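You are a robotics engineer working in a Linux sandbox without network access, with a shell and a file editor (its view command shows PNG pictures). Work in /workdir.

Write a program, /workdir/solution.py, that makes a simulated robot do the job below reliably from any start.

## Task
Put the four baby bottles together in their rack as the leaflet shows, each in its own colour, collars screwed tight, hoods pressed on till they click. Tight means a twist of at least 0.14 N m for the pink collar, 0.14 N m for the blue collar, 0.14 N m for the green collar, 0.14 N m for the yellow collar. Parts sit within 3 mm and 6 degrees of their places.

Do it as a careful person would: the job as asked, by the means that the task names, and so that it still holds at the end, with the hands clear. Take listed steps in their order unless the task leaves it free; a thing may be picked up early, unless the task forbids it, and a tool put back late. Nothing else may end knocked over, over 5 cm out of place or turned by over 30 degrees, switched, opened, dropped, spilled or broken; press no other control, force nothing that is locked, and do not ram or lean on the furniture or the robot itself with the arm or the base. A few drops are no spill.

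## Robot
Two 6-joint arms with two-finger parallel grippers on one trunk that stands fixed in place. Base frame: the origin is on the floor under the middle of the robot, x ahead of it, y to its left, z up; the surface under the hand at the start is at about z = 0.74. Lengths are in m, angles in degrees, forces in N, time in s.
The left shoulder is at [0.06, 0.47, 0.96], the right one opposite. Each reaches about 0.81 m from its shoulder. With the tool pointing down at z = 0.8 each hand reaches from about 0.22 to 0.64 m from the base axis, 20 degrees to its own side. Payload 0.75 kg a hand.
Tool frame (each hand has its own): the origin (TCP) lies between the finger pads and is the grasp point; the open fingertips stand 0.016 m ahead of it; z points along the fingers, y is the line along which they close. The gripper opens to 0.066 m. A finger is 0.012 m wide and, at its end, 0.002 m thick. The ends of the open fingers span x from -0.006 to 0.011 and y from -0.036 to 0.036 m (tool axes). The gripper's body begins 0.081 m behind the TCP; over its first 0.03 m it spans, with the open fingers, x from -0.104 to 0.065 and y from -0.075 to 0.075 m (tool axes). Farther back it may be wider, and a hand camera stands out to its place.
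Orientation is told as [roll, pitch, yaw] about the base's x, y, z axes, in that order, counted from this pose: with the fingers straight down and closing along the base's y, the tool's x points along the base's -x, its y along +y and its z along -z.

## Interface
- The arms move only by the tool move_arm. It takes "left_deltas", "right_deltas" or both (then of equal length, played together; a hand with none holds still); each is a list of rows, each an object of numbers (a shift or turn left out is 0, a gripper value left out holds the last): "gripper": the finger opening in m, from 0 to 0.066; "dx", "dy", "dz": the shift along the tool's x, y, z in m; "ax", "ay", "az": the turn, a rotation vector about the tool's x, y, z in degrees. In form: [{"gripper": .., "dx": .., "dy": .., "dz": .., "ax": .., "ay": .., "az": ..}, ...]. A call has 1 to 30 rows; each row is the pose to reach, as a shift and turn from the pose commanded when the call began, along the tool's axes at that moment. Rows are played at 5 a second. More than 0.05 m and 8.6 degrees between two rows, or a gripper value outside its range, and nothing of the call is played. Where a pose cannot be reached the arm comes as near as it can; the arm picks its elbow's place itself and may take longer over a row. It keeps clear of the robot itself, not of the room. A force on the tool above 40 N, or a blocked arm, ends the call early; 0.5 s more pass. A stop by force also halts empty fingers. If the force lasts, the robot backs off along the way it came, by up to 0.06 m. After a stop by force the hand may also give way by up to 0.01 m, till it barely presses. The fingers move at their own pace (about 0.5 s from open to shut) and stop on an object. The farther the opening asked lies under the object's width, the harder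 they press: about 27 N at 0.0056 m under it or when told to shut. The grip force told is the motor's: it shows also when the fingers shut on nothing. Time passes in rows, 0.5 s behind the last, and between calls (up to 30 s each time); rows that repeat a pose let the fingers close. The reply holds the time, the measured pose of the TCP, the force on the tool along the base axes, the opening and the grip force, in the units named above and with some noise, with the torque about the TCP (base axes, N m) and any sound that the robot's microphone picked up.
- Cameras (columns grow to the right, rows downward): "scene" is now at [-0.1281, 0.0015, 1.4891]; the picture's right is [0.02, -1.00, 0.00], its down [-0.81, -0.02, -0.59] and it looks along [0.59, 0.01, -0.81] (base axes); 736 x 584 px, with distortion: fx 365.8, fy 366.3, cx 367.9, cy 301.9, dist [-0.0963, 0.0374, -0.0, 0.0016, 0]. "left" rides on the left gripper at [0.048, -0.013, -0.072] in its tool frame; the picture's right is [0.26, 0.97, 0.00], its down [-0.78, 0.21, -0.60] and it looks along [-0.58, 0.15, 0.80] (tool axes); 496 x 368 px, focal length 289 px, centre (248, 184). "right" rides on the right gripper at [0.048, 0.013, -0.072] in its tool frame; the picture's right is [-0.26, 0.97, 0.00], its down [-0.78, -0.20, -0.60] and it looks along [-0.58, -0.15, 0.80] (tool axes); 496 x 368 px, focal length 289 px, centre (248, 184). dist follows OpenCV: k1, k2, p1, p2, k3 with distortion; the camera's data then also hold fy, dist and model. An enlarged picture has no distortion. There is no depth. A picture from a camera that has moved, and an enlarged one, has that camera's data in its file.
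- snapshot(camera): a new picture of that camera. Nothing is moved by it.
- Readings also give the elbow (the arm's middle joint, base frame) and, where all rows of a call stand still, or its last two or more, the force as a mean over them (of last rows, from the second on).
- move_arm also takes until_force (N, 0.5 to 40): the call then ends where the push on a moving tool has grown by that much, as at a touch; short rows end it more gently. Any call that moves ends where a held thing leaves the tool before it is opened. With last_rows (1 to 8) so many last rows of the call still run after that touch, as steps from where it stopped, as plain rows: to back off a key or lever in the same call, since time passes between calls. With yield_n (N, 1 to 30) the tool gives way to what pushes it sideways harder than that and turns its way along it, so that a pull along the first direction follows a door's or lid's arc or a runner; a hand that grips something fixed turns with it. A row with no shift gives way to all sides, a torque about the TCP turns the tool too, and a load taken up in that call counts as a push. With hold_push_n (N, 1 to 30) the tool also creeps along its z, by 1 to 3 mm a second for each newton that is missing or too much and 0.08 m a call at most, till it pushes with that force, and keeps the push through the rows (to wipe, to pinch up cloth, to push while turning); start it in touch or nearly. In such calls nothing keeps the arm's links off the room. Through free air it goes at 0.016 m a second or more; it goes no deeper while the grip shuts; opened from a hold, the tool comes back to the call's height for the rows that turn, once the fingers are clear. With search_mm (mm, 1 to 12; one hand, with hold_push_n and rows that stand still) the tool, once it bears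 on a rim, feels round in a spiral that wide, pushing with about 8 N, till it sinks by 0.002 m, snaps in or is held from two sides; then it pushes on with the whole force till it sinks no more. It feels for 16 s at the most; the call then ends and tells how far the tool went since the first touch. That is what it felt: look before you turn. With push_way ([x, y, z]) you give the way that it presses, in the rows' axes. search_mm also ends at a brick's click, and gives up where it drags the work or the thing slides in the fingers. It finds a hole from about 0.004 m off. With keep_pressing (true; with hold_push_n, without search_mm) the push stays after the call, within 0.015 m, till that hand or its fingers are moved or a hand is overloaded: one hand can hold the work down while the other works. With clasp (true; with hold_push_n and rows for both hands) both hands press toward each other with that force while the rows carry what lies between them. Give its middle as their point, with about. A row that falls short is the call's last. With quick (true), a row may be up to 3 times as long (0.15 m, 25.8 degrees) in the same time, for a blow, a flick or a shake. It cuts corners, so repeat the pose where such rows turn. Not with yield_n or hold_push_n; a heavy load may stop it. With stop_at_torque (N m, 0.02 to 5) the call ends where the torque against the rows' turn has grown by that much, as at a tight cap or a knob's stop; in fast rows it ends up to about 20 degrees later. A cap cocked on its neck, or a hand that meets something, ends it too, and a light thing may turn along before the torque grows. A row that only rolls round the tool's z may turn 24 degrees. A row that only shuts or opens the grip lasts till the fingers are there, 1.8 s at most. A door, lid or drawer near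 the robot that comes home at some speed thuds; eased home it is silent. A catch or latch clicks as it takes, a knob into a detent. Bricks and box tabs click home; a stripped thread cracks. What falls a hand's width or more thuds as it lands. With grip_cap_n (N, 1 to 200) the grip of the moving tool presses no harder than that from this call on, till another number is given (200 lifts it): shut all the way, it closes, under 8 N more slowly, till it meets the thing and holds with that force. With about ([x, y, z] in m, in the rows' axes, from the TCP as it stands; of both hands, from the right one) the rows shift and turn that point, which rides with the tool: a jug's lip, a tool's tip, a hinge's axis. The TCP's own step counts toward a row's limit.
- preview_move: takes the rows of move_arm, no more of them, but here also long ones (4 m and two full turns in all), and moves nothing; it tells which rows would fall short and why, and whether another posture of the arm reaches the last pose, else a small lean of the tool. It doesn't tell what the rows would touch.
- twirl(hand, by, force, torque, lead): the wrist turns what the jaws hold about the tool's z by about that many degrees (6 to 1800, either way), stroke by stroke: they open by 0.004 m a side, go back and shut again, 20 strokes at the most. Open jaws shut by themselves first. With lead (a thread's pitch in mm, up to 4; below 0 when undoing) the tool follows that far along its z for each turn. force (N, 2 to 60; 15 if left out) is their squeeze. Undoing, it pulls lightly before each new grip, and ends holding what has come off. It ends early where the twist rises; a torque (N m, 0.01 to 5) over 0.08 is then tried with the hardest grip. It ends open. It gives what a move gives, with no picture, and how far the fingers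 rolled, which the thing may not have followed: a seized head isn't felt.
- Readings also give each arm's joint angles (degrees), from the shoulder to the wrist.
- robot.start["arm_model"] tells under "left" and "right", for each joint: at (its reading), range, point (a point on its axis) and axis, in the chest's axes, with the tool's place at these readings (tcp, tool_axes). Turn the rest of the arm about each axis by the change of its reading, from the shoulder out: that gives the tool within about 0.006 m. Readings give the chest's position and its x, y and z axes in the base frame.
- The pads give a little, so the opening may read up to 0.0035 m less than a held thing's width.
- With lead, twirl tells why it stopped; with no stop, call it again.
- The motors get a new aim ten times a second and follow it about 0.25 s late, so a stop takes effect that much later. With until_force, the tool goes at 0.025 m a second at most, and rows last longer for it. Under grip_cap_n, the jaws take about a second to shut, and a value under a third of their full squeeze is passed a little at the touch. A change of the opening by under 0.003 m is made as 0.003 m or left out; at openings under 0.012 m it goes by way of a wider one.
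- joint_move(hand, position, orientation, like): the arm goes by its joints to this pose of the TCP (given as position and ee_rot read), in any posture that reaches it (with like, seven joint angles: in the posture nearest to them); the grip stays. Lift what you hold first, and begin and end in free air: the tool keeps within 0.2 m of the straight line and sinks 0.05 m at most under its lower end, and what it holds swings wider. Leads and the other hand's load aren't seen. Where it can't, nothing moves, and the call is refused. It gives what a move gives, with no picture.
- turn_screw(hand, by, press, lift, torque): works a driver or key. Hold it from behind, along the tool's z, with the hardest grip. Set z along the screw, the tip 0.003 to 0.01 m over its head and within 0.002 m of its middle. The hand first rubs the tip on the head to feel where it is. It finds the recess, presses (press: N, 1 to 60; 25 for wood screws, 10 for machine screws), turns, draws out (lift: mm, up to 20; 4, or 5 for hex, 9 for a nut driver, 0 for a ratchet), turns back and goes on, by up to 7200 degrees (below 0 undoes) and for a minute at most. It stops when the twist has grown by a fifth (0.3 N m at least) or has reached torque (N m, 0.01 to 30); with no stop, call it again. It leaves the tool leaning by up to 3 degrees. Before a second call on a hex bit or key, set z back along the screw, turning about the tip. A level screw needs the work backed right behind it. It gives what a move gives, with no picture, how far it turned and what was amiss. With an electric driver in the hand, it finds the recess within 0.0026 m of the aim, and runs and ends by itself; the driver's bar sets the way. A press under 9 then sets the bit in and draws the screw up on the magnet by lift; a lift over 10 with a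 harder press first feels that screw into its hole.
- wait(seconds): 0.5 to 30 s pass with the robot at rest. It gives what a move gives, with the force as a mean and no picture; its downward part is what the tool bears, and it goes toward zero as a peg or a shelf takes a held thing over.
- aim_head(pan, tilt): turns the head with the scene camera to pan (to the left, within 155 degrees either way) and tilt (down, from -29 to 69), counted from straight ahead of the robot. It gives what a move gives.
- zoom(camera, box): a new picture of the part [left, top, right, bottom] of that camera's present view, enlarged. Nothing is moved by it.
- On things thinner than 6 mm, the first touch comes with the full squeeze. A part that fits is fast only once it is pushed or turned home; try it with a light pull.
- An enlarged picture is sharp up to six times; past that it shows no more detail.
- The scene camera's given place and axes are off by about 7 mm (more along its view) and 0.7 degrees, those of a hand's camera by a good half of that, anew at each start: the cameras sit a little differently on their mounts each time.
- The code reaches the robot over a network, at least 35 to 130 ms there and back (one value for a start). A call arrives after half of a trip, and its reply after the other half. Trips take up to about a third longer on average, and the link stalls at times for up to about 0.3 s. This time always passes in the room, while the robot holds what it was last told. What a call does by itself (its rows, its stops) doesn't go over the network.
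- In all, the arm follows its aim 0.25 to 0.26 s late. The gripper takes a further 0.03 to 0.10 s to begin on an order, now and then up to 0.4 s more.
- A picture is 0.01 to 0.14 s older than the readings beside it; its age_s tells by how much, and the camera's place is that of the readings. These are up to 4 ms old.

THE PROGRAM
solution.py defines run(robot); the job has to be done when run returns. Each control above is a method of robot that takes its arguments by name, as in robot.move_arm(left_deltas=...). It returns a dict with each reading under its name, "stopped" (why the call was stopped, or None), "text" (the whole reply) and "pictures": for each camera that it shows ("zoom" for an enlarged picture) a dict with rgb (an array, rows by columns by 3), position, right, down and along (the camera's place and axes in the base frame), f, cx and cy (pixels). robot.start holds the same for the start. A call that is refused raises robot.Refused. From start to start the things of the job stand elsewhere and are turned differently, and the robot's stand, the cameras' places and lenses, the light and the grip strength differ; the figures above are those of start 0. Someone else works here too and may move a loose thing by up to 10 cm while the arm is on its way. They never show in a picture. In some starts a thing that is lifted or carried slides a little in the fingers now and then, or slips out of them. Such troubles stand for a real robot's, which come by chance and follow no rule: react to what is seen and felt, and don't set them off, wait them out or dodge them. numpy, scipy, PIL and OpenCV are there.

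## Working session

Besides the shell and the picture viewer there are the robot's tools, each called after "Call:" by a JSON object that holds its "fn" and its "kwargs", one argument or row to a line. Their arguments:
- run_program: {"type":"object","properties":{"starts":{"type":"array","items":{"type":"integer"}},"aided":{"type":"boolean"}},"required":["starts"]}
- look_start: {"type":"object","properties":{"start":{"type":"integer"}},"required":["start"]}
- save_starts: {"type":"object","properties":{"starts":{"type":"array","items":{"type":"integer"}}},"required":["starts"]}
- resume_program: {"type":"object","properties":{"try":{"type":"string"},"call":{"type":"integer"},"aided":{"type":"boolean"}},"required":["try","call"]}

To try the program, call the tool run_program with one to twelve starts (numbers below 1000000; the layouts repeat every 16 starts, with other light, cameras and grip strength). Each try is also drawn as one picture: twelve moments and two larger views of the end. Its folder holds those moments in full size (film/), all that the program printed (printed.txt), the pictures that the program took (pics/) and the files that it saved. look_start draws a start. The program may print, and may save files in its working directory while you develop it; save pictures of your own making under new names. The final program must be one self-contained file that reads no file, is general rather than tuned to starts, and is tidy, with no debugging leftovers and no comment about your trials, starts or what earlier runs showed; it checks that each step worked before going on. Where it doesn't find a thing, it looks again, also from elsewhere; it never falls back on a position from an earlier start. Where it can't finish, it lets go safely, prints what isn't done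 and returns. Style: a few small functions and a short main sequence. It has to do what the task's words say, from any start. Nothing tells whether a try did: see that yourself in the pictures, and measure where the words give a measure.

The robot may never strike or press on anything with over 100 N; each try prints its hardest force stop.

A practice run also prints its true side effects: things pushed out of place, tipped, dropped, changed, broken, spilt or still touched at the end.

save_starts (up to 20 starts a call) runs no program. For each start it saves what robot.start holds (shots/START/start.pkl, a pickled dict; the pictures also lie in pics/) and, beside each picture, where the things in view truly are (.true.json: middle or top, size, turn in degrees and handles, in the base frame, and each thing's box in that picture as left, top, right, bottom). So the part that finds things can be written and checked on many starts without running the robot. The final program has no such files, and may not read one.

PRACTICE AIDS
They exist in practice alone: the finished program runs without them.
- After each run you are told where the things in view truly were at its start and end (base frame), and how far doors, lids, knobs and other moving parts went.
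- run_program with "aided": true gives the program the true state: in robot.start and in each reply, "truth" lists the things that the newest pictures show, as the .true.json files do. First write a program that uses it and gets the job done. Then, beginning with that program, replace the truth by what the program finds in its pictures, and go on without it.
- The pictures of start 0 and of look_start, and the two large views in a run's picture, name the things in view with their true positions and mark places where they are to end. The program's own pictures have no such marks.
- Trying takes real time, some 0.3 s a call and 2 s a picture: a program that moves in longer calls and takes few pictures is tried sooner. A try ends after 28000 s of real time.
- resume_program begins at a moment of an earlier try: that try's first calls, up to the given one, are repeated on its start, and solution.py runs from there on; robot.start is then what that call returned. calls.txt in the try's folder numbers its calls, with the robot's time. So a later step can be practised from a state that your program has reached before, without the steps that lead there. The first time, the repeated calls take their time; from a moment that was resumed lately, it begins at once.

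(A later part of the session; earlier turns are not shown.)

```bash
cd /workdir && wc -l src/* && cat build.sh && cat dbg.py && ls runs | tail -30
```

```text
  139 src/a_geom.py
   13 src/b_shapes.py
  218 src/c_vision.py
  238 src/d_arm.py
   99 src/e_survey.py
   98 src/f_plan.py
  184 src/g_bench.py
  329 src/h_handle.py
  167 src/i_work.py
   85 src/z_main.py
 1570 total
#!/bin/bash
# build.sh "dict(...)" : src + debug tail with OPT (until=kind, moves=n, resume=(run,call)); build.sh : final (note lines stripped)
if [ -z "$1" ]; then cat src/*.py | grep -v '^ *note(' > solution.py; else (cat src/*.py dbg.py; echo "OPT = $1") > solution.py; fi; python3 -m py_compile solution.py


# ---- debug tail
import pickle, os, time, traceback
np.set_printoptions(precision=2, suppress=True, linewidth=200)
SHOTS, DBG = [], dict(calls=0, truth=[], states={})
LOG = open('log.txt', 'w', buffering=1)
def print(*a): LOG.write(' '.join(map(str, a)) + '\n')
def plain(p): return p and (p.kind, p.colour, p.pose.p, p.pose.R, p.squash)
def unplain(t): return t and Part(t[0], t[1], Pose(t[2], t[3]), *t[4:])
def fmt(x):
    if isinstance(x, np.ndarray): return '[' + ' '.join(f'{v:.3f}' if abs(x).max() < 1.3 else f'{v:.1f}' for v in x.ravel()) + ']'
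    return f'{x:.4g}' if isinstance(x, float) else str(x)
def note(tag, view, part, *info):
    rig = DBG['rig']; parts = part if isinstance(part, list) else [part] if part else []
    extra = ''
    if view is not None and len(parts) == 1:
        T = [t for t in DBG['truth'] if parts[0].kind.replace('ring', 'rack') in t['name'] and norm(np.array(t['centre']) - parts[0].middle) < .03]
        T.sort(key=lambda t: norm(np.array(t['centre']) - parts[0].middle))
        if T: extra = f" | T d={fmt((parts[0].middle - T[0]['centre']) * 1000 + 1e-9)} tilt {T[0]['tilt']}"
    for v in view if isinstance(view, list) else [view] if view is not None else []:
        SHOTS.append(dict(tag=tag, jpg=cv2.imencode('.png', v.rgb.astype(np.uint8))[1], f=v.f, cx=v.centre[0] + .5, cy=v.centre[1] + .5, p=v.pose.p, R=v.pose.R,
                          side=v.arm and v.arm.side, q=getattr(v, 'q', None), tool=v.arm and (v.arm.pose.p, v.arm.pose.R), width=v.arm and v.arm.width, parts=[plain(p) for p in parts], truth=DBG['truth']))
    print(f"{rig.last['time_s']:.0f}s c{DBG['calls']}", f'#{len(SHOTS) - 1}' if view is not None else '', tag, parts[0] if len(parts) == 1 else '', *map(fmt, info), extra)
class Proxy:
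    def __init__(self, robot): self.real, self.start, self.Refused = robot, robot.start, robot.Refused
    def __getattr__(self, name):
        def call(**kw):
            DBG['calls'] += 1
            r = getattr(self.real, name)(**kw)
            if r.get('pictures') and 'truth' in r: DBG['truth'] = r['truth']
            heard = [l for l in r['text'].split('\n') if l.startswith('heard')]
            if heard or r.get('stopped'): print('   !', name, heard, r.get('stopped'))
            return r
        return call
def save_state(bench, tag):
    rig = bench.rig
    DBG['states'][DBG['calls']] = dict(tag=tag, errors=rig.errors, head=rig.head if not DBG['states'] else None,
        arms=[dict(errors=a.errors, aim=a.aim.copy(), strain=a.strain, held=plain(a.held), held_width=a.held_width, parked=a.parked) for a in rig.arms],
        loose=[plain(p) for p in bench.loose], holders=[plain(p) for p in bench.holders], askew=[plain(p) for p in bench.askew],
        stacks={c: [plain(p) for p in s] for c, s in bench.stacks.items()}, edge=bench.edge, done=set(bench.done), origin=bench.origin and (bench.origin.p, bench.origin.R))
    print(f"== {tag} t={rig.last['time_s']:.0f} call {DBG['calls']} cpu {time.process_time():.0f}")
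def load_state(bench, D, call):
    S, rig = D['states'][call], bench.rig
    rig.errors, rig.head = S['errors'], D['head']
    for a, s in zip(rig.arms, S['arms']): a.__dict__.update(s); a.held = unplain(s['held'])
    bench.loose, bench.holders, bench.askew = ([unplain(p) for p in S[k]] for k in ('loose', 'holders', 'askew'))
    bench.stacks = {c: [unplain(p) for p in s] for c, s in S['stacks'].items()}; bench.edge, bench.done = S['edge'], S['done']
    bench.origin = S['origin'] and Pose(*S['origin']); DBG['calls'] = call
_run, _next_move, _draw_rack, _look_round, _Bench, _Rig = run, next_move, draw_rack, look_round, Bench, Rig
class Halt(Exception): pass
def next_move(bench, kind):
    save_state(bench, kind)
    if OPT.get('until') == kind or OPT.get('moves', 1e9) <= 0: raise Halt()
    more = _next_move(bench, kind)
    if more and 'moves' in OPT: OPT['moves'] -= 1
    return more
def draw_rack(bench):
    if 'resume' in OPT and DBG['D']['states'][OPT['resume'][1]]['tag'] != 'rack': return
    save_state(bench, 'rack'); return _draw_rack(bench)
def look_round(bench):
    if 'resume' not in OPT: return _look_round(bench)
    load_state(bench, DBG['D'], OPT['resume'][1]); bench.rig.call('wait', seconds=.5)
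def Rig(robot):
    rig = _Rig.__new__(_Rig); DBG['rig'] = rig; rig.__init__(robot); return rig
def run(robot):
    proxy = Proxy(robot)
    if 'resume' in OPT:
        DBG['D'] = pickle.load(open(f"/workdir/runs/{OPT['resume'][0]}/data.pkl", 'rb')); proxy.start = DBG['D']['start']
    try: _run(proxy)
    except Halt: pass
    except Exception: print(traceback.format_exc()); __import__('sys').stdout.write('CRASH\n')
    finally: pickle.dump(dict(shots=SHOTS, states=DBG['states'], start=proxy.start, head=DBG['rig'].head), open('data.pkl', 'wb'))
006_start10
006_start11
006_start4
006_start5
006_start6
006_start8
006_start9
007_start0
008_start0
009_start0
010_start0
011_start0
012_start0
013_start0
014_start0
015_start0
016_start16
016_start18
016_start23
016_start28
016_start29
016_start30
017_start0
017_start10
017_start12
017_start5
018_start0
018_start10
018_start13
018_start5
```

```bash
cd /workdir && cat src/a_geom* src/b_shapes* src/c_vision*
```

```text
"""Puts four baby bottles together in their rack: bottles, vent tubes, teats, collars, hoods."""
import copy
import itertools
from collections import namedtuple

import cv2
import numpy as np
from scipy.spatial import ConvexHull, cKDTree
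from scipy.spatial.transform import Rotation

TABLE = 0.74
UP = np.array([0., 0., 1.])
DOWNWARD = np.diag([-1., 1., -1.])
COLOURS = ('pink', 'blue', 'green', 'yellow')


# ---------------------------------------------------------------- geometry

def turn(vector):
    return Rotation.from_rotvec(vector, degrees=True).as_matrix()


def turn_of(matrix):
    return Rotation.from_matrix(matrix).as_rotvec(degrees=True)


def unit(v):
    return v / np.linalg.norm(v, axis=-1, keepdims=True)


def norm(v):
    return float(np.linalg.norm(v))


def heading(v):
    return float(np.degrees(np.arctan2(v[1], v[0])))


def wrap(angle):
    return (angle + 180) % 360 - 180


def swing(a, b):
    """The shortest turn that takes direction a to direction b."""
    c = np.cross(a, b)
    return turn(c / max(norm(c), 1e-12) * np.degrees(np.arctan2(norm(c), a @ b)))


class Pose:
    def __init__(self, p, R=np.eye(3)):
        self.p, self.R = np.array(p, float), R

    def __matmul__(self, other):
        return Pose(self.out(other.p), self.R @ other.R)

    def inv(self):
        return Pose(-self.p @ self.R, self.R.T)

    def out(self, points):
        return points @ self.R.T + self.p

    def into(self, points):
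        return (points - self.p) @ self.R

    def shifted(self, by):
        return Pose(self.p + by, self.R)

    def turned(self, Q, about):
        return Pose(about + Q @ (self.p - about), Q @ self.R)

    @property
    def axis(self):
        return self.R[:, 2]

    @property
    def lean(self):
        return float(np.degrees(np.arccos(np.clip(self.R[2, 2], -1, 1))))


class Shape:
    """A solid of revolution, given by its profile (r, z) in mm, anticlockwise."""
    CELL = 0.0002

    def __init__(self, profile):
        self.points = p = np.array(profile, float) / 1000
        self.steps = np.roll(p, -1, 0) - p
        self.normals = unit(self.steps[:, ::-1] * [1, -1])
        self.radius, self.height = p.max(0)
        self.middle = UP * self.height / 2
        self.bound = np.hypot(p[:, 0], p[:, 1] - self.height / 2).max()
        self.skin = np.vstack([np.linspace(a, a + step, int(abs(step[1]) / 0.012) + 1, endpoint=False)
                               for a, step in zip(p, self.steps) if a[0] > 0])
        cells = p / self.CELL + [-0.5, 1.5]
        self.mask = np.zeros(cells.max(0)[::-1].astype(int) + 4, np.uint8)
        cv2.fillPoly(self.mask, [np.round(cells * 16).astype(np.int32)], 1, shift=4)

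    def rests(self):
        """The ways it can lie on a flat top, upright first: the lean of its axis and the height of its middle."""
        hull = ConvexHull(np.vstack([self.points, self.points * [-1, 1]]) - [0, self.height / 2])
        lengths = np.linalg.norm(np.diff(hull.points[hull.simplices], axis=1)[:, 0], axis=1)
        return [(0., self.height / 2)] + [(np.degrees(np.arccos(-nz)), -depth) for (nr, nz, depth), length
                                          in zip(hull.equations, lengths) if nr > -0.01 and nz > -0.9 and length > 0.013]

    def inside(self, q):
        i = np.clip((q[..., 2] / self.CELL + 2).astype(int), 0, self.mask.shape[0] - 1)
        j = np.minimum((np.hypot(q[..., 0], q[..., 1]) / self.CELL).astype(int), self.mask.shape[1] - 1)
        return self.mask[i, j] > 0

    def hits(self, eye, points):
        """How far from the eye the rays through the points first meet the solid (inf if never)."""
        rays = unit(points - eye)
        nearest = rays @ (self.middle - eye)
        near = np.linalg.norm(eye + rays * nearest[:, None] - self.middle, axis=1) < self.bound
        t = nearest[near, None] + np.arange(-self.bound, self.bound, 0.0008)
        far = np.full(len(points), np.inf)
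        far[near] = np.where(self.inside(eye + rays[near, None] * t[..., None]), t, np.inf).min(1, initial=np.inf)
        return far

    def contour(self, eye, gap):
        """Points where the line of sight grazes the surface, with their outward normals."""
        rho, found = np.hypot(*eye[:2]) + 1e-9, []
        for i, ((r, z), n, step) in enumerate(zip(self.points, self.normals, self.steps)):
            m = self.normals[i - 1]
            if r > 0 and m[0] * n[1] > m[1] * n[0]:
                a = np.linspace(-np.pi, np.pi, int(2 * np.pi * r / gap) + 2, endpoint=False)
                g, h = (v[0] * (rho * np.cos(a) - r) + v[1] * (eye[2] - z) for v in (m, n))
                k = g * h < 0
                blend = unit(abs(h[k, None]) * m + abs(g[k, None]) * n)
                found.append(np.c_[np.tile([r, z], (k.sum(), 1)), a[k], blend])
            side = n[0] * r - n[1] * (eye[2] - z)
            if abs(side) < abs(n[0]) * rho and r + step[0] / 2 > 0:
                count, a = int(norm(step) / gap) + 1, np.arccos(side / (n[0] * rho))
                line = self.points[i] + np.outer((np.arange(count) + 0.5) / count, step)
                found += [np.c_[line, np.tile([b, *n], (count, 1))] for b in (a, -a)]
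        r, z, a, nr, nz = np.vstack(found).T
        c, s = np.cos(a + np.arctan2(eye[1], eye[0])), np.sin(a + np.arctan2(eye[1], eye[0]))
        return np.c_[r * c, r * s, z], np.c_[nr * c, nr * s, nz]


SHAPES = dict(
    holder=Shape([(0, 0), (7.5, 0), (7.5, 50), (0, 50)]),
    ring=Shape([(26.6, 0), (31.4, 0), (31.4, 19.5), (27.9, 19.5), (26.6, 17.6)]),
    bottle=Shape([(0, 0), (24, 0), (25.5, 3), (25.5, 56), (26, 56), (26, 70), (23.8, 75), (18.8, 82.8), (18.8, 98), (0, 98)]),
    vent=Shape([(0, 0), (2.8, 0), (3.8, 1.5), (3.8, 38), (12.8, 38), (15.8, 40.4), (15.8, 42.7), (18.5, 42.7), (18.5, 45),
                (7.2, 45), (7.2, 54.5), (5.8, 56), (0, 56)]),
    teat=Shape([(0, 0), (18.3, 0), (18.3, 2.6), (14.8, 2.6), (14.8, 12.3), (11.5, 17), (6, 24.5), (5.1, 31.5), (6, 38),
                (4.2, 41), (2.5, 42), (0, 42)]),
    collar=Shape([(20, 0), (26.4, 0), (26.4, 13.5), (22.6, 13.5), (22.6, 19), (15.8, 19), (15.8, 16.3), (20, 16.3)]),
    hood=Shape([(0, 0), (26.4, 0), (24.2, 41), (22.6, 46), (19.6, 49), (16, 50), (0, 50)]))
VENT_STEM = 0.036


class Part:
    def __init__(self, kind, colour, pose, squash=1.):
        self.kind, self.colour, self.pose, self.shape, self.squash = kind, colour, pose, SHAPES[kind], squash

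    def __str__(self):
        return self.kind if self.kind == self.colour else f'{self.colour} {self.kind}'

    def at(self, pose):
        return Part(self.kind, self.colour, pose, self.squash)

    def shifted(self, by):
        return self.at(self.pose.shifted(by))

    @property
    def middle(self):
        return self.pose.out(self.shape.middle)

    @property
    def bulk(self):
        """The middle of what shows most of it."""
        return self.pose.out(UP * 0.044) if self.kind == 'vent' else self.middle

    @property
    def in_holder(self):
        return self.kind == 'vent' and self.pose.lean < 20 and 0.009 < self.pose.p[2] - TABLE < 0.025

    def columns(self):
        """Upright cylinders that enclose the part: x, y, radius, top."""
        r, z = self.shape.skin.T
        centres = self.pose.out(np.outer(z, UP))
        return np.c_[centres[:, :2], r, centres[:, 2] + r * norm(self.pose.axis[:2])]

    def hits(self, eye, points):
        return self.shape.hits(self.pose.into(eye) / self.squash, self.pose.into(points) / self.squash)

    def outline(self, eye, others=(), gap=0.002):
        """The stretch of the part's outline that shows against another colour, with its normals."""
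        points, normals = self.shape.contour(self.pose.into(eye) / self.squash, gap)
        shown = (points[:, 2] > VENT_STEM) | (not self.in_holder)
        points, normals = self.pose.out(points[shown] * self.squash), normals[shown] @ self.pose.R.T
        beside, far = points + normals * 0.0006, np.linalg.norm(points - eye, axis=1)
        free = np.isinf(self.hits(eye, beside))
        for other in others:
            if norm(np.cross(unit(self.middle - eye), other.middle - eye)) < 2 * self.shape.bound + other.shape.bound:
                free &= other.hits(eye, beside) > (1e3 if alike(other.colour, self.colour) else far)
        return points[free], normals[free]


# ---------------------------------------------------------------- pictures

TINTS = dict(pink=(5, 15, 0.3), blue=(-118, 10, 0.33), green=(147, 20, 0.3), yellow=(82, 5, 0.42),
             vent=(-67, 10, 0.3), teat=(68, 5, 0.42))  # hue, its leeway, full strength
TINT_AXES = np.array([[1, 1], [-1, 1], [0, -2]]) / np.sqrt([2, 6])


def tint(rgb):
    """A colour without its brightness, as a point in a plane with grey at the origin."""
    return np.log(rgb + np.float32(12)) @ TINT_AXES.astype(np.float32)


def likeness(rgb, colour):
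    """How much each pixel has this part colour: 1 for the colour, 0 for grey, less for other colours."""
    (hue, leeway, full), (u, v) = TINTS[colour], np.moveaxis(tint(rgb), -1, 0)
    off = np.radians(np.maximum(abs(wrap(np.degrees(np.arctan2(v, u)) - hue)) - leeway, 0))
    like = np.minimum(np.hypot(u, v) / full, 1) * (np.cos(off) - 1.5 * np.sin(off))
    return np.maximum(like, -0.3) * np.clip(rgb.max(-1) / 20 - 1.5, 0, 1)


def alike(colour, other):
    return colour in TINTS and other in TINTS and abs(TINTS[colour][0] - TINTS[other][0]) < 20


def is_gripper(rgb):
    return (rgb.max(-1) < 70) & (np.linalg.norm(tint(rgb), axis=-1) < 0.18)


def told_pose(picture):
    u, _, v = np.linalg.svd(np.array([picture['right'], picture['down'], picture['along']]).T)
    return Pose(picture['position'], u @ v)


class View:
    """A picture with the pose of its camera."""

    def __init__(self, picture, pose):
        self.rgb, self.pose = picture['rgb'].astype(np.float32), pose
        self.f, self.centre = picture['f'], np.array([picture['cx'], picture['cy']]) - 0.5
        self.size, self.maps = np.array(self.rgb.shape[1::-1]), {}
        self.smooth = cv2.GaussianBlur(self.rgb, (0, 0), 0.8)
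        self.clear = np.pad(~is_gripper(self.smooth)[2:-2, 2:-2], 2).astype(np.float32)

    def seen_from(self, pose):
        view = copy.copy(self)
        view.pose = pose
        return view

    def pixel(self, points):
        q = self.pose.into(points)
        return q[..., :2] / np.maximum(q[..., 2:], 1e-3) * self.f + self.centre

    def on_level(self, pixels, z):
        rays = np.c_[(pixels - self.centre) / self.f, np.ones(len(pixels))] @ self.pose.R.T
        return self.pose.p + rays * (z - self.pose.p[2]) / np.minimum(rays[:, 2:], -1e-3)

    def shows(self, pixels, margin=3):
        return ((pixels > margin) & (pixels < self.size - margin - 1)).all(-1)

    def sees(self, pixels):
        """Which pixels are in the picture and not on a gripper."""
        return sample(self.clear, pixels) > 0.5

    def scale(self, point):
        """Pixels per metre at this point."""
        return self.f / max(self.pose.into(point)[2], 0.02)

    def like(self, colour):
        if colour not in self.maps:
            self.maps[colour] = likeness(self.smooth, colour)
        return self.maps[colour]

    def edges(self, colour, points, normals, reach):
        """Seeks a colour's border across an outline. Gives the outline points with the borders found."""
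        pixels = self.pixel(points)
        across = unit(self.pixel(points + normals * 1e-4) - pixels + 1e-9)
        t = np.arange(-reach - 4, reach + 4.1, 0.5)
        lines = pixels[:, None] + across[:, None] * t[:, None]
        rgb = np.mean([sample(self.rgb, lines + k * across[:, None, ::-1] * [-1, 1]) for k in (-1, 0, 1)], 0)
        like = likeness(rgb, colour)
        contrast = np.linalg.norm(rgb[:, 10:-6] - rgb[:, 6:-10], axis=2)
        drop = (like[:, :-16] + like[:, 3:-13] - like[:, 16:] - like[:, 13:-3]) / 2
        drop *= ~is_gripper(rgb[:, 16:]) & ~is_gripper(rgb[:, :-16])
        rows, last = np.arange(len(points)), contrast.shape[1] - 2
        j = np.clip((drop * contrast).argmax(1), 1, last)
        for _ in range(2):
            j = np.clip(j + np.argmax([contrast[rows, j + k] for k in (-1, 0, 1)], 0) - 1, 1, last)
        a, b, c = (contrast[rows, j + k] for k in (-1, 0, 1))
        offset = t[8:-8][j] + 0.5 * np.clip((a - c) / (2 * (a - 2 * b + c) - 1e-4), -1, 1)
        found = pixels + across * offset[:, None]
        good = (drop[rows, j] > 0.2) & (b > 8) & self.shows(found)
        return points[good], found[good], across[good]


def sample(image, pixels):
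    grid = np.clip(pixels, -1e4, 1e4).astype(np.float32)
    return cv2.remap(image, grid[..., 0], grid[..., 1], cv2.INTER_LINEAR, borderMode=cv2.BORDER_REPLICATE)


def match(view, part, shifts, others=()):
    """From 0 to 1, for each shift of the part: its colour lies inside of its outline and not outside."""
    points, normals = part.outline(view.pose.p, others, gap=0.004)
    if len(points) < 6:
        return np.zeros(len(shifts))
    margin = max(0.002, 2 / view.scale(part.middle))
    inner, outer = (view.pixel(points + side * normals + shifts[:, None]) for side in (-margin, margin))
    seen = view.sees(inner) & view.sees(outer)
    inner, outer = sample(view.like(part.colour), inner), sample(view.like(part.colour), outer)
    gain = np.clip((inner - outer) / 0.4, -0.5, 1) * np.clip(inner / 0.4 + 0.3, 0, 1)
    return (gain * seen).sum(1) / np.maximum(seen.sum(1), 0.7 * len(points))


def seek(view, parts, radius, others=(), plane=np.eye(3)[:2]):
    """The shift of the parts within a radius, level or in a plane, that matches best, and how well."""
    shift = np.zeros(3)
    for span, count in ((radius, min(int(radius / 0.002) + 1, 24)), (0.003, 3)):
        steps = np.linspace(-span, span, 2 * count + 1)
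        shifts = np.array(list(itertools.product(steps, steps))) @ plane
        scores = np.mean([match(view, part.shifted(shift), shifts,
                                [*others, *(p.shifted(shift) for p in parts if p is not part)]) for part in parts], 0)
        shift = shift + shifts[scores.argmax()]
    return shift, scores.max()


def robust_step(J, r):
    """The step that brings the misses r down, with little heed to the wild ones."""
    step = np.zeros(J.shape[1])
    for _ in range(6):
        w = (1 + ((r + J @ step) / 1.5) ** 2) ** -0.5
        step = -np.linalg.solve((J.T * w) @ J, (J.T * w) @ r)
    return step


def fit(views, part, spread, others=(), reaches=(4, 2.5, 1.5, 1.5), prior=None, axes=np.eye(3)):
    """Fits the part's outline to the pictures. Spread: how far off its pose may be, as mm along the axes and
    degrees of lean. Gives the part, the share of its outline that fits, and the information matrix."""
    prior = prior or part
    weight, x = 1 / np.square(spread, dtype=float), np.zeros(5)
    x[:3], x[3:] = (part.middle - prior.middle) @ axes * 1000, (turn_of(part.pose.R @ prior.pose.R.T) @ prior.pose.R)[:2]

    def posed(y):
        return prior.pose.turned(turn(prior.pose.R[:, :2] @ y[3:]), prior.middle).shifted(axes @ y[:3] / 1000)

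    for reach in reaches:
        found, expected = [], 0
        for view in views:
            points, normals = part.outline(view.pose.p, others, gap=0.0015)
            if len(points):
                mm = view.scale(part.middle) / 1000
                pixels = view.pixel(points + normals * 0.001)
                expected += view.sees(pixels[None]).sum()
                points, pixels, across = view.edges(part.colour, points, normals, max(2, round(reach * mm)))
                found.append((view, part.pose.into(points), pixels, across / max(mm, 1.5) / 0.3))
        if sum(len(f[1]) for f in found) < 12:
            return part, 0., np.diag(weight)

        def misses(y):
            pose = posed(y)
            return np.concatenate([((v.pixel(pose.out(q)) - e) * n).sum(1) for v, q, e, n in found])

        for _ in range(4):
            r = misses(x)
            J = np.array([misses(x + 0.01 * e) - r for e in np.eye(5)]).T / 0.01
            w = 0.25 / (1 + (r / reach) ** 2)
            information = (J.T * w) @ J + np.diag(weight)
            x = x - np.linalg.solve(information, (J.T * w) @ r + weight * x)
        part = part.at(posed(x))
    return part, min(1., (abs(misses(x)) < 2.5).sum() / max(expected, 30)), information
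```

```bash
cd /workdir && cat src/d_arm* src/e_survey* src/f_plan*
```

```text
# ---------------------------------------------------------------- the arms

class Trouble(Exception):
    """A step did not work."""


JOINTS = [0, 1, 3, 4, 5, 6]
OPEN = 0.066
WRIST = np.array([0, 0, -0.2])
REACH = 0.598


class Arm:
    """One arm. Poses are those of the real tool: the readings put right by the arm's calibration."""
    SPREAD = np.array([2, 2, 2, 3, 3, 2, 0.05, 0.05, 3, 3, 3, 0.3, 0.3, 0.3])
    STIFFNESS = np.array([4, 4, 4, 2, 2, 2])

    def __init__(self, rig, side):
        self.rig, self.side = rig, side
        start = rig.robot.start
        model, chest = start['arm_model'][side], np.array(start['chest position'])
        self.axes, self.pivots = unit(np.array(model['axis'])[JOINTS]), np.array(model['point'])[JOINTS] + chest
        self.zero, self.limits = np.array(model['at'])[JOINTS], np.array(model['range'])[JOINTS] + [4, -4]
        self.tool = Pose(model['tcp'] + chest, Rotation.from_matrix(np.array(model['tool_axes']).T).as_matrix())
        self.mount = self.tool.inv() @ told_pose(start['pictures'][side])
        self.shoulder = self.pivots[1]
        self.errors = np.zeros(14)
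        self.q, self.aim, self.strain = self.zero.copy(), self.zero.copy(), np.zeros(6)
        self.held, self.held_width, self.parked = None, 0., False

    def chain(self, q):
        """The tool's pose at these joint angles, and its Jacobian (mm and degrees per degree)."""
        R, t, axes, pivots = np.eye(3), np.zeros(3), [], []
        for axis, pivot, Q in zip(self.axes, self.pivots, turn(self.axes * (q - self.zero)[:, None])):
            axes.append(R @ axis)
            pivots.append(R @ pivot + t)
            R, t = R @ Q, t + R @ (pivot - Q @ pivot)
        pose = Pose(t, R) @ self.tool
        return pose, np.c_[np.radians(np.cross(axes, pose.p - pivots)) * 1000, axes].T

    def real(self, q, errors=None):
        """As chain, with the joints' offsets and their sag."""
        errors = self.errors if errors is None else errors
        bent = q + errors[:6]
        bent[1:3] += errors[6:8] * (self.chain(q)[1][2, 1:3] + [8, 5])
        return self.chain(bent)

    def eye(self, errors=None):
        """The hand camera's pose on the tool."""
        errors = self.errors if errors is None else errors
        return Pose(self.mount.p + errors[8:11] / 1000, turn(errors[11:]) @ self.mount.R)

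    def solve(self, goal, q, model=None):
        """Joint angles near q for the goal, and by how many mm or degrees they miss it."""
        for _ in range(25):
            pose, J = (model or self.real)(q)
            miss = np.r_[(goal.p - pose.p) * 1000, turn_of(goal.R @ pose.R.T)]
            if abs(miss).max() < 0.01:
                break
            step = np.linalg.solve(J.T @ J + 1e-4 * np.eye(6), J.T @ miss)
            q = q + step * min(1, 15 / abs(step).max())
        return q, abs(miss).max()

    def posture(self, goal):
        """Joint angles for the goal with the elbow up and the wrist bent; None if there are none."""
        q = np.array([self.zero[0], 25, 70, 0, 70, 0.])
        q[0] += self.axes[0, 2] * wrap(heading(goal.out(WRIST) - self.shoulder) - heading(self.chain(q)[0].p - self.shoulder))
        pose, J = self.chain(q)
        q[5] = heading(swing(goal.axis, pose.axis) @ goal.R[:, 0] @ pose.R) * (J[3:, 5] @ pose.axis)
        q, miss = self.solve(goal, q)
        q[5] = wrap(q[5])
        fits = miss < 1 and q[4] > 10 and abs(q[3]) < 125 and (q == np.clip(q, *self.limits.T)).all()
        return q if fits else None

    def stretch(self, pose):
        return norm(pose.out(WRIST) - self.shoulder)

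    def within_reach(self, pose):
        """The pose, drawn toward the shoulder as far as it takes to reach it."""
        way = pose.out(WRIST) - self.shoulder
        spare = np.sqrt(max(REACH ** 2 - way[2] ** 2, 0)) - norm(way[:2])
        return pose.shifted(unit(way * [1, 1, 0]) * min(spare, 0))

    def angles(self, told, q):
        """Joint angles that fit a told pose of the tool better than the rounded readings q do."""
        pose, J = self.chain(q)
        miss, w = np.r_[(told.p - pose.p) * 1000, turn_of(told.R @ pose.R.T)], np.array([1, 1, 1, 2, 2, 2])
        return q + np.linalg.solve((J.T * w ** 2) @ J + np.eye(6), J.T @ (miss * w ** 2))

    def read(self, reply):
        R = Rotation.from_euler('xyz', reply[self.side + '_ee_rot'], degrees=True).as_matrix() @ DOWNWARD
        self.q = self.angles(Pose(reply[self.side + '_position'], R), np.array(reply[self.side + '_joint angles'])[JOINTS])
        self.width, self.force = reply[self.side + '_grip_width'], np.array(reply[self.side + '_force'])
        self.twist = R[:, 2] @ reply[self.side + '_torque']

    @property
    def pose(self):
        return self.real(self.q)[0]

    @property
    def load(self):
        """The held part where it is now."""
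        return self.held.at(self.pose @ self.held.pose)

    def facing(self, point, tilt=0., yaw=0., roll=0.):
        """A pose at the point, the fingers leaning away from the shoulder by tilt."""
        R = turn(UP * (heading(point - self.shoulder) + yaw)) @ turn([0, -tilt, 0]) @ turn(UP * roll) @ DOWNWARD
        return Pose(point, R)

    def play(self, q):
        """How far each joint's aim has to lie off it to move it backward and forward against friction and weight."""
        lever = -self.chain(q)[1][2, 1]
        return (np.array([-0.16, -1.15 - 0.165 * lever, -0.9, -0.15, -0.18, -0.18]),
                np.array([0.19, 0.35 - 0.062 * lever, 0.05, 0.15, 0.2, 0.18]))

    def line(self, goals, step):
        """Joint angles along straight lines through the goals."""
        path = [self.q]
        for goal in goals:
            first = path[-1]
            start = self.real(first)[0]
            last = self.posture(goal) if norm(turn_of(goal.R @ start.R.T)) > 20 else None
            last, miss = self.solve(goal, first if last is None else last)
            if miss > 3:
                raise Trouble('a pose is out of reach')
            count = int(max(norm(goal.p - start.p) / step, abs(last - first).max() / 7, norm(turn_of(goal.R @ start.R.T)) / 7)) + 1
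            for share in np.arange(1, count + 1) / count:
                q = first + share * (last - first)
                path.append(self.solve(self.within_reach(Pose(start.p + share * (goal.p - start.p), self.real(q)[0].R)), q)[0])

    def follow(self, path, push=0., grip=None, rest=0, **options):
        """Plays a path of joint angles. Each aim leads its joint by the joint's play and by what it takes
        to push downward with this force."""
        aims, reached, way = [], path[0] + self.strain, np.zeros(6)
        loaded = self.strain.any() or push
        for q in path[1:]:
            self.strain = -push * np.degrees(self.chain(q)[1][2]) / 1000 / self.STIFFNESS
            moves = abs(q + self.strain - reached) > [0.03, 0.03, 0.04, 0.1, 0.1, 0.3]
            way, reached = np.where(moves, np.sign(q + self.strain - reached), way), np.where(moves, q + self.strain, reached)
            back, forth = self.play(q)
            lead = (back + forth) / 2 + way * (forth - back) / 2
            aims.append(reached + lead)
        reply = self.play_aims(aims + aims[-1:] * rest, grip, **options)
        if reply['stopped']:
            self.strain = np.zeros(6)
        elif not loaded:
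            slack = self.aim - self.q
            self.aim += np.where(way, 0.5 * (lead - slack), np.clip(slack, back - 0.1, forth + 0.1) - slack)
        if self.held and self.width < 0.5 * self.held_width:
            part, self.held = self.held, None
            raise Trouble(f'the {part} slipped out')
        return reply

    def play_aims(self, aims, grip, **options):
        dense = [self.aim]
        for aim in aims:
            a, b = self.chain(dense[-1])[0], self.chain(aim)[0]
            count = int(max(norm(b.p - a.p) / 0.047, norm(turn_of(b.R @ a.R.T)) / 8.2)) + 1
            dense += list(np.linspace(dense[-1], aim, count + 1)[1:])
        for first in range(1, len(dense), 30):
            rows, origin = [], self.chain(self.aim)[0].inv()
            for aim in dense[first:first + 30]:
                step = origin @ self.chain(aim)[0]
                rows.append(dict(zip(('dx', 'dy', 'dz', 'ax', 'ay', 'az'), map(float, np.r_[step.p, turn_of(step.R)]))))
            if grip is not None:
                rows = [dict(row, gripper=float(grip)) for row in rows]
            reply = self.rig.call('move_arm', **{self.side + '_deltas': rows}, **options)
            self.aim = self.q.copy() if reply['stopped'] else aim.copy()
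            if reply['stopped']:
                break
        return reply

    def move(self, *goals, step=0.035, **options):
        return self.follow(self.line(goals, step), **options)

    def settle(self, goal, within=0.001, tries=5, point=np.zeros(3)):
        """Corrects until a point on the tool is this near to where the goal has it."""
        for _ in range(tries):
            if norm(self.pose.out(point) - goal.out(point)) < within:
                break
            self.move(goal)

    def grip(self, width, **options):
        return self.rig.call('move_arm', **{self.side + '_deltas': [{'gripper': float(width)}]}, **options)

    def look(self, point=None, size=None):
        """A picture by the hand camera; of this size in m around the point, if one is given."""
        picture = self.rig.picture(self.side, self.pose @ self.eye(), self.rig.robot.start['pictures'][self.side], point, size)
        self.q = self.angles(told_pose(picture) @ self.mount.inv(), self.q)
        self.view = view = View(picture, self.pose @ self.eye())
        view.q, view.arm = self.q, self
        return view


class Rig:
    def __init__(self, robot):
        self.robot = robot
        self.left, self.right = self.arms = Arm(self, 'left'), Arm(self, 'right')
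        self.head = robot.start['pictures']['scene']
        self.errors, self.clicks = np.zeros(6), 0
        self.hear(robot.start)

    def hear(self, reply):
        self.last = reply
        self.clicks += any(line.startswith('heard') and ('snap' in line or 'click' in line) for line in reply['text'].split('\n'))
        for arm in self.arms:
            arm.read(reply)
        return reply

    def call(self, control, **arguments):
        return self.hear(getattr(self.robot, control)(**arguments))

    def other(self, arm):
        return self.right if arm is self.left else self.left

    def eye(self, errors=None):
        errors = self.errors if errors is None else errors
        return told_pose(self.head) @ Pose(errors[:3] / 1000, turn(errors[3:]))

    def picture(self, camera, pose, lens, point, size):
        if point is None:
            return self.robot.snapshot(camera=camera)['pictures'][camera]
        q, whole = pose.into(point), np.array(lens['rgb'].shape[1::-1])
        flat = q[:2] / q[2]
        flat *= 1 + np.polyval([*lens.get('dist', [0, 0])[1::-1], 0], flat @ flat)
        half = whole / 2 * np.clip(size / q[2] * lens['f'] / whole[1], 1 / 6, 1)
        centre = np.clip(flat * lens['f'] + [lens['cx'], lens['cy']], half, whole - half)
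        box = [int(round(v)) for v in (*(centre - half), *(centre + half))]
        return self.robot.zoom(camera=camera, box=box)['pictures']['zoom']

    def look(self, point, size):
        """A picture by the head's camera, of this size in m around the point."""
        view = View(self.picture('scene', self.eye(), self.head, point, size), self.eye())
        view.arm = None
        return view




# ---------------------------------------------------------------- finding the parts

FLOOR = TABLE + 0.003
RING_FOOT = TABLE + 0.0095
ALL_PARTS = [(kind, c) for kind in ('ring', 'bottle', 'collar', 'hood') for c in COLOURS] + [('vent', 'vent'), ('teat', 'teat')] * 4


def table_edge(view, behind):
    """The x at which the table top ends toward the robot, going from a point on it."""
    xs, ys = np.arange(behind[0], 0.15, -0.002), behind[1] + np.linspace(-0.06, 0.06, 13)
    strip = sample(view.smooth, view.pixel(np.array([[(x, y, TABLE) for y in ys] for x in xs])))
    change = np.median(np.linalg.norm(tint(strip[6:]) - tint(strip[:-6]), axis=2), axis=1)
    return xs[6 + np.argmax(change > 0.4 * change.max())]


def patches(view, colour, known, span):
    """For each patch of the colour within a span of x that no known part covers, a grid of pixels over it."""
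    mask = (view.like(colour) > 0.55).astype(np.uint8)
    for part in known:
        if alike(part.colour, colour):
            points, normals = part.shape.contour(part.pose.into(view.pose.p), 0.006)
            cv2.fillConvexPoly(mask, cv2.convexHull(view.pixel(part.pose.out(points + 0.003 * normals)).astype(np.int32)), 0)
    mask = cv2.morphologyEx(mask, cv2.MORPH_OPEN, np.ones((3, 3)))
    for left, top, width, height, area in cv2.connectedComponentsWithStats(mask)[2][1:]:
        middle = view.on_level(np.array([[left + width / 2, top + height / 2]]), FLOOR + 0.03)[0]
        mm = view.scale(middle) / 1000
        if 200 < area / mm ** 2 < 20000 and span[0] - 0.02 < middle[0] < span[1] + 0.05:
            yield np.mgrid[left:left + width:2.5 * mm, top:top + height:2.5 * mm].reshape(2, -1).T


def stances(kind, usual):
    """How a part of this kind may rest: the lean of its axis and the z of its middle."""
    rests = [(lean, FLOOR + height) for lean, height in SHAPES[kind].rests()]
    if kind == 'ring':
        return [(0, RING_FOOT + SHAPES[kind].height / 2)]
    if kind == 'vent':
        return [(0, rests[0][1] + 0.011)] + rests[:2 if usual else None]
    return rests[:1 if usual else None]


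def guesses(view, kind, colour, pixels, usual, known):
    """The parts of this kind that might make a patch, each with its match and its weight of evidence."""
    for lean, z in stances(kind, usual):
        places, found = view.on_level(pixels, z), []
        for yaw in range(0, 360 if 0 < lean < 179 else 1, 15):
            part = Part(kind, colour, Pose(places.mean(0), turn(UP * yaw) @ turn([0, lean, 0])))
            part = part.shifted(places.mean(0) - part.middle)
            scores = match(view, part, places - part.middle)
            found.append((scores.max(), part.shifted(places[scores.argmax()] - part.middle)))
        score, part = max(found, key=lambda f: f[0])
        if score > 0.3:
            shift, score = seek(view, [part], 0.002, known)
            part = part.shifted(shift)
            outline = view.pixel(part.outline(view.pose.p, known)[0]).astype(np.float32)
            if len(outline):
                yield part, score, (score - (0.6 if lean else 0.5)) * cv2.arcLength(cv2.convexHull(outline), True) / view.scale(part.middle), view


def same_thing(a, b, eye):
    """Whether two finds take the same place, or stem from the same patch of colour."""
    close = 0.7 * (a.shape.radius + b.shape.radius)
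    aside = norm(np.cross(unit(a.bulk - eye), b.bulk - eye))
    return norm(a.middle - b.middle) < close or alike(a.colour, b.colour) and aside < 0.6 * close


def find_parts(views, wanted, known, span):
    """Finds the wanted parts: first the clear ones as they usually stand or lie, then the rest."""
    wanted, found = list(wanted), []
    for usual, least in ((True, 0.8), (True, 0.68), (False, 0.55), (False, 0.42)):
        options = []
        for view, colour in itertools.product(views, sorted({c for _, c in wanted})):
            kinds = sorted({k for k, c in wanted if c == colour})
            for pixels, kind in itertools.product(patches(view, colour, known + found, span), kinds):
                options += guesses(view, kind, colour, pixels, usual, known + found)
        for part, score, _, view in sorted(options, key=lambda option: -option[2]):
            score -= 0.3 * (part.middle[0] > span[1] - 0.06)  # that far back it may be a drawing on the leaflet
            fresh = not any(same_thing(part, other, view.pose.p) for other in known + found)
            if fresh and score > least and (part.kind, part.colour) in wanted and span[0] < part.middle[0] < span[1]:
                wanted.remove((part.kind, part.colour))
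                found.append(part)
    return found


def find_holders(view, span):
    """The empty vent holders, each told by its dark bore in a white rim."""
    grey = view.smooth.mean(2)
    mm = view.scale(view.on_level(view.size[None] / 2, FLOOR)[0]) / 1000
    rim = cv2.morphologyEx(grey, cv2.MORPH_CLOSE, cv2.getStructuringElement(cv2.MORPH_ELLIPSE, (int(6 * mm) * 2 + 1,) * 2))
    _, _, boxes, middles = cv2.connectedComponentsWithStats((grey < 0.55 * rim).astype(np.uint8))
    found = []
    for (_, _, width, height, area), middle in zip(boxes[1:], middles[1:]):
        top = view.on_level(middle[None], FLOOR + SHAPES['holder'].height)[0]
        ring = sample(view.smooth, view.pixel(top + 0.006 * turn(np.outer(range(0, 360, 45), UP))[:, 0])[None])[0]
        white = np.linalg.norm(tint(ring), axis=1).max() < 0.2 and ring.mean(1).min() > 0.7 * rim[int(middle[1]), int(middle[0])]
        if white and 15 < area / mm ** 2 < 80 and max(width, height) < 13 * mm and span[0] < top[0] < span[1]:
            found.append(Part('holder', None, Pose(top - UP * SHAPES['holder'].height)))
    return found


# ---------------------------------------------------------------- choosing grasps and ways

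PAD = np.array([0.0025, 0, 0.010])
TIP_CORNERS = np.array([[0.0092, 0, 0.016], [-0.0042, 0, 0.016]])
SPINS = [Pose([0, 0, 0], turn(UP * angle)) for angle in range(0, 360, 15)]
Grip = namedtuple('Grip', 'width height force')
FROM_ABOVE = dict(bottle=Grip(0.0376, 0.084, 12), vent=Grip(0.0144, 0.0475, 9), teat=Grip(0.0296, 0.005, 6),
                  collar=Grip(0.0528, 0.003, 16), hood=Grip(0.05, 0.022, 9))  # height: of the fingertips
FROM_ANY_SIDE = dict(bottle=[(Grip(0.051, 0.04, 12), 60, 120)], teat=[(Grip(0.0366, 0.001, 7), 70, 130)],
                     vent=[(Grip(0.0076, 0.018, 12), 70, 130), (Grip(0.037, 0.044, 9), 60, 130)],
                     collar=[(Grip(0.0528, 0.006, 16), 80, 180)], hood=[(Grip(0.052, 0.01, 9), 70, 180)])  # of the pads
SQUASH = dict(teat=np.array([1.05, 0.88, 1.03]))  # how a part gives in the fingers, which close along y
Plan = namedtuple('Plan', 'cost arm part grip grasp colour')


def tool_on(height, tilt, tips=True):
    """The tool's pose in a part's axes: leaning off the axis by tilt, the fingertips or the pads at a height."""
    R = turn([0, -tilt, 0]) @ DOWNWARD
    return Pose(UP * (height - tips * ((TIP_CORNERS - PAD) @ R[2]).min()) - R @ PAD, R)


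def all_round(frame, tool):
    return [frame @ spin @ tool for spin in SPINS]


def spread_for(grip):
    return min(grip.width + 0.014, OPEN)


def gripper_points(arm, opening):
    """Points on the fingers, the body and the camera, in the tool's axes; the fingertips come first."""
    fingers = [(PAD[0] + i * (0.0075 + 0.17 * s), side * (opening / 2 + j * (0.002 + 0.25 * s)), 0.016 - s)
               for s in (0, 0.008, 0.016, 0.025, 0.035, 0.05, 0.065, 0.08) for i in (-1, 0, 1) for j in (0, 1) for side in (-1, 1)]
    body = list(itertools.product(np.linspace(-0.104, 0.065, 9), np.linspace(-0.075, 0.075, 8), [-0.081]))
    wrist = list(itertools.product((-0.06, 0, 0.06), (-0.06, 0, 0.06), (-0.13, -0.2)))
    return np.vstack([fingers, body, wrist, arm.mount.p + 0.018 * np.vstack([np.eye(3), -np.eye(3)])])


def pose_costs(arm, poses, opening, things, wall=np.inf, lift=0.05):
    """How poor each pose is: stretched, twisted, or near to things, the table or whatever stands behind a wall."""
    R, p = np.array([pose.R for pose in poses]), np.array([pose.p for pose in poses])
    way = p + R @ WRIST - arm.shoulder
    stretch = np.maximum(np.linalg.norm(way, axis=1), np.linalg.norm(way + UP * lift, axis=1))
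    twist = np.degrees(np.arccos(np.clip((R[:, :2, 1] * unit(way[:, 1::-1] * [-1, 1])).sum(1), -1, 1)))
    costs = np.where(stretch < REACH, np.maximum(stretch - 0.57, 0) * 200 + twist * 0.03, np.inf)
    columns = np.vstack([[[9, 9, 0, 0]]] + [t.columns() for t in things if norm((t.middle - p.mean(0))[:2]) < 0.26])
    local = gripper_points(arm, opening)
    for i in np.flatnonzero(costs < np.inf):
        points = poses[i].out(local)
        aside = np.linalg.norm(points[:, None, :2] - columns[:, :2], axis=2) - columns[:, 2]
        room = min(np.maximum(aside, points[:, 2:] - columns[:, 3]).min(), points[48:, 2].min() - FLOOR - 0.008,
                   (wall + 0.2 * (points[:, 2] - TABLE) - points[:, 0]).min(), 4 * (points[:, 2].min() - FLOOR) + 0.008)
        costs[i] += max(0.014 - room, 0) * 800 + 40 * (room < 0.001)
    return costs


def cheapest(arm, poses, costs):
    """The cheapest of the poses that the arm can take, with its cost."""
    for i in np.argsort(costs)[:30]:
        if costs[i] < np.inf and arm.posture(poses[i]) is not None:
            return costs[i], poses[i]
    return np.inf, None


def carried_points(arm):
    points = gripper_points(arm, arm.width)
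    if arm.held:
        r, z = arm.held.shape.skin.T
        points = np.vstack([points] + [arm.held.pose.out(spin.out(np.c_[r, 0 * r, z])) for spin in SPINS[::3]])
    return points


def travel(arm, goal, things, opening=None):
    """Goes up, across above all things, and down to the goal."""
    top, points = max([thing.columns()[:, 3].max() for thing in things], default=0.9), carried_points(arm)
    stops = [arm.within_reach(pose.shifted(UP * max(top + 0.025 - pose.out(points)[:, 2].min(), 0))) for pose in (arm.pose, goal)]
    short = norm(goal.p - arm.pose.p) < 0.045 and norm(turn_of(goal.R @ arm.pose.R.T)) < 20
    arm.parked = False
    if arm.move(*([] if short else stops), arm.within_reach(goal), grip=opening)['stopped']:
        raise Trouble(f'the {arm.side} arm was stopped on its way')


def viewpoint(arm, pose, part):
    """The pose, drawn back till the part lies well inside the hand camera's picture."""
    for _ in range(25):
        _, down, along = (pose @ arm.eye()).into(part.bulk)
        if down - part.shape.radius > -0.42 * along or pose.p[0] < 0.27:
            break
        pose = pose.shifted(unit(pose.R[:, 0] * [1, 1, 0]) * 0.01)
    return arm.within_reach(pose)


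def park(arm, things):
    if not arm.parked:
        travel(arm, arm.facing(np.array([0.3, np.sign(arm.shoulder[1]) * 0.55, 1.04])), things)
    arm.parked = True
```

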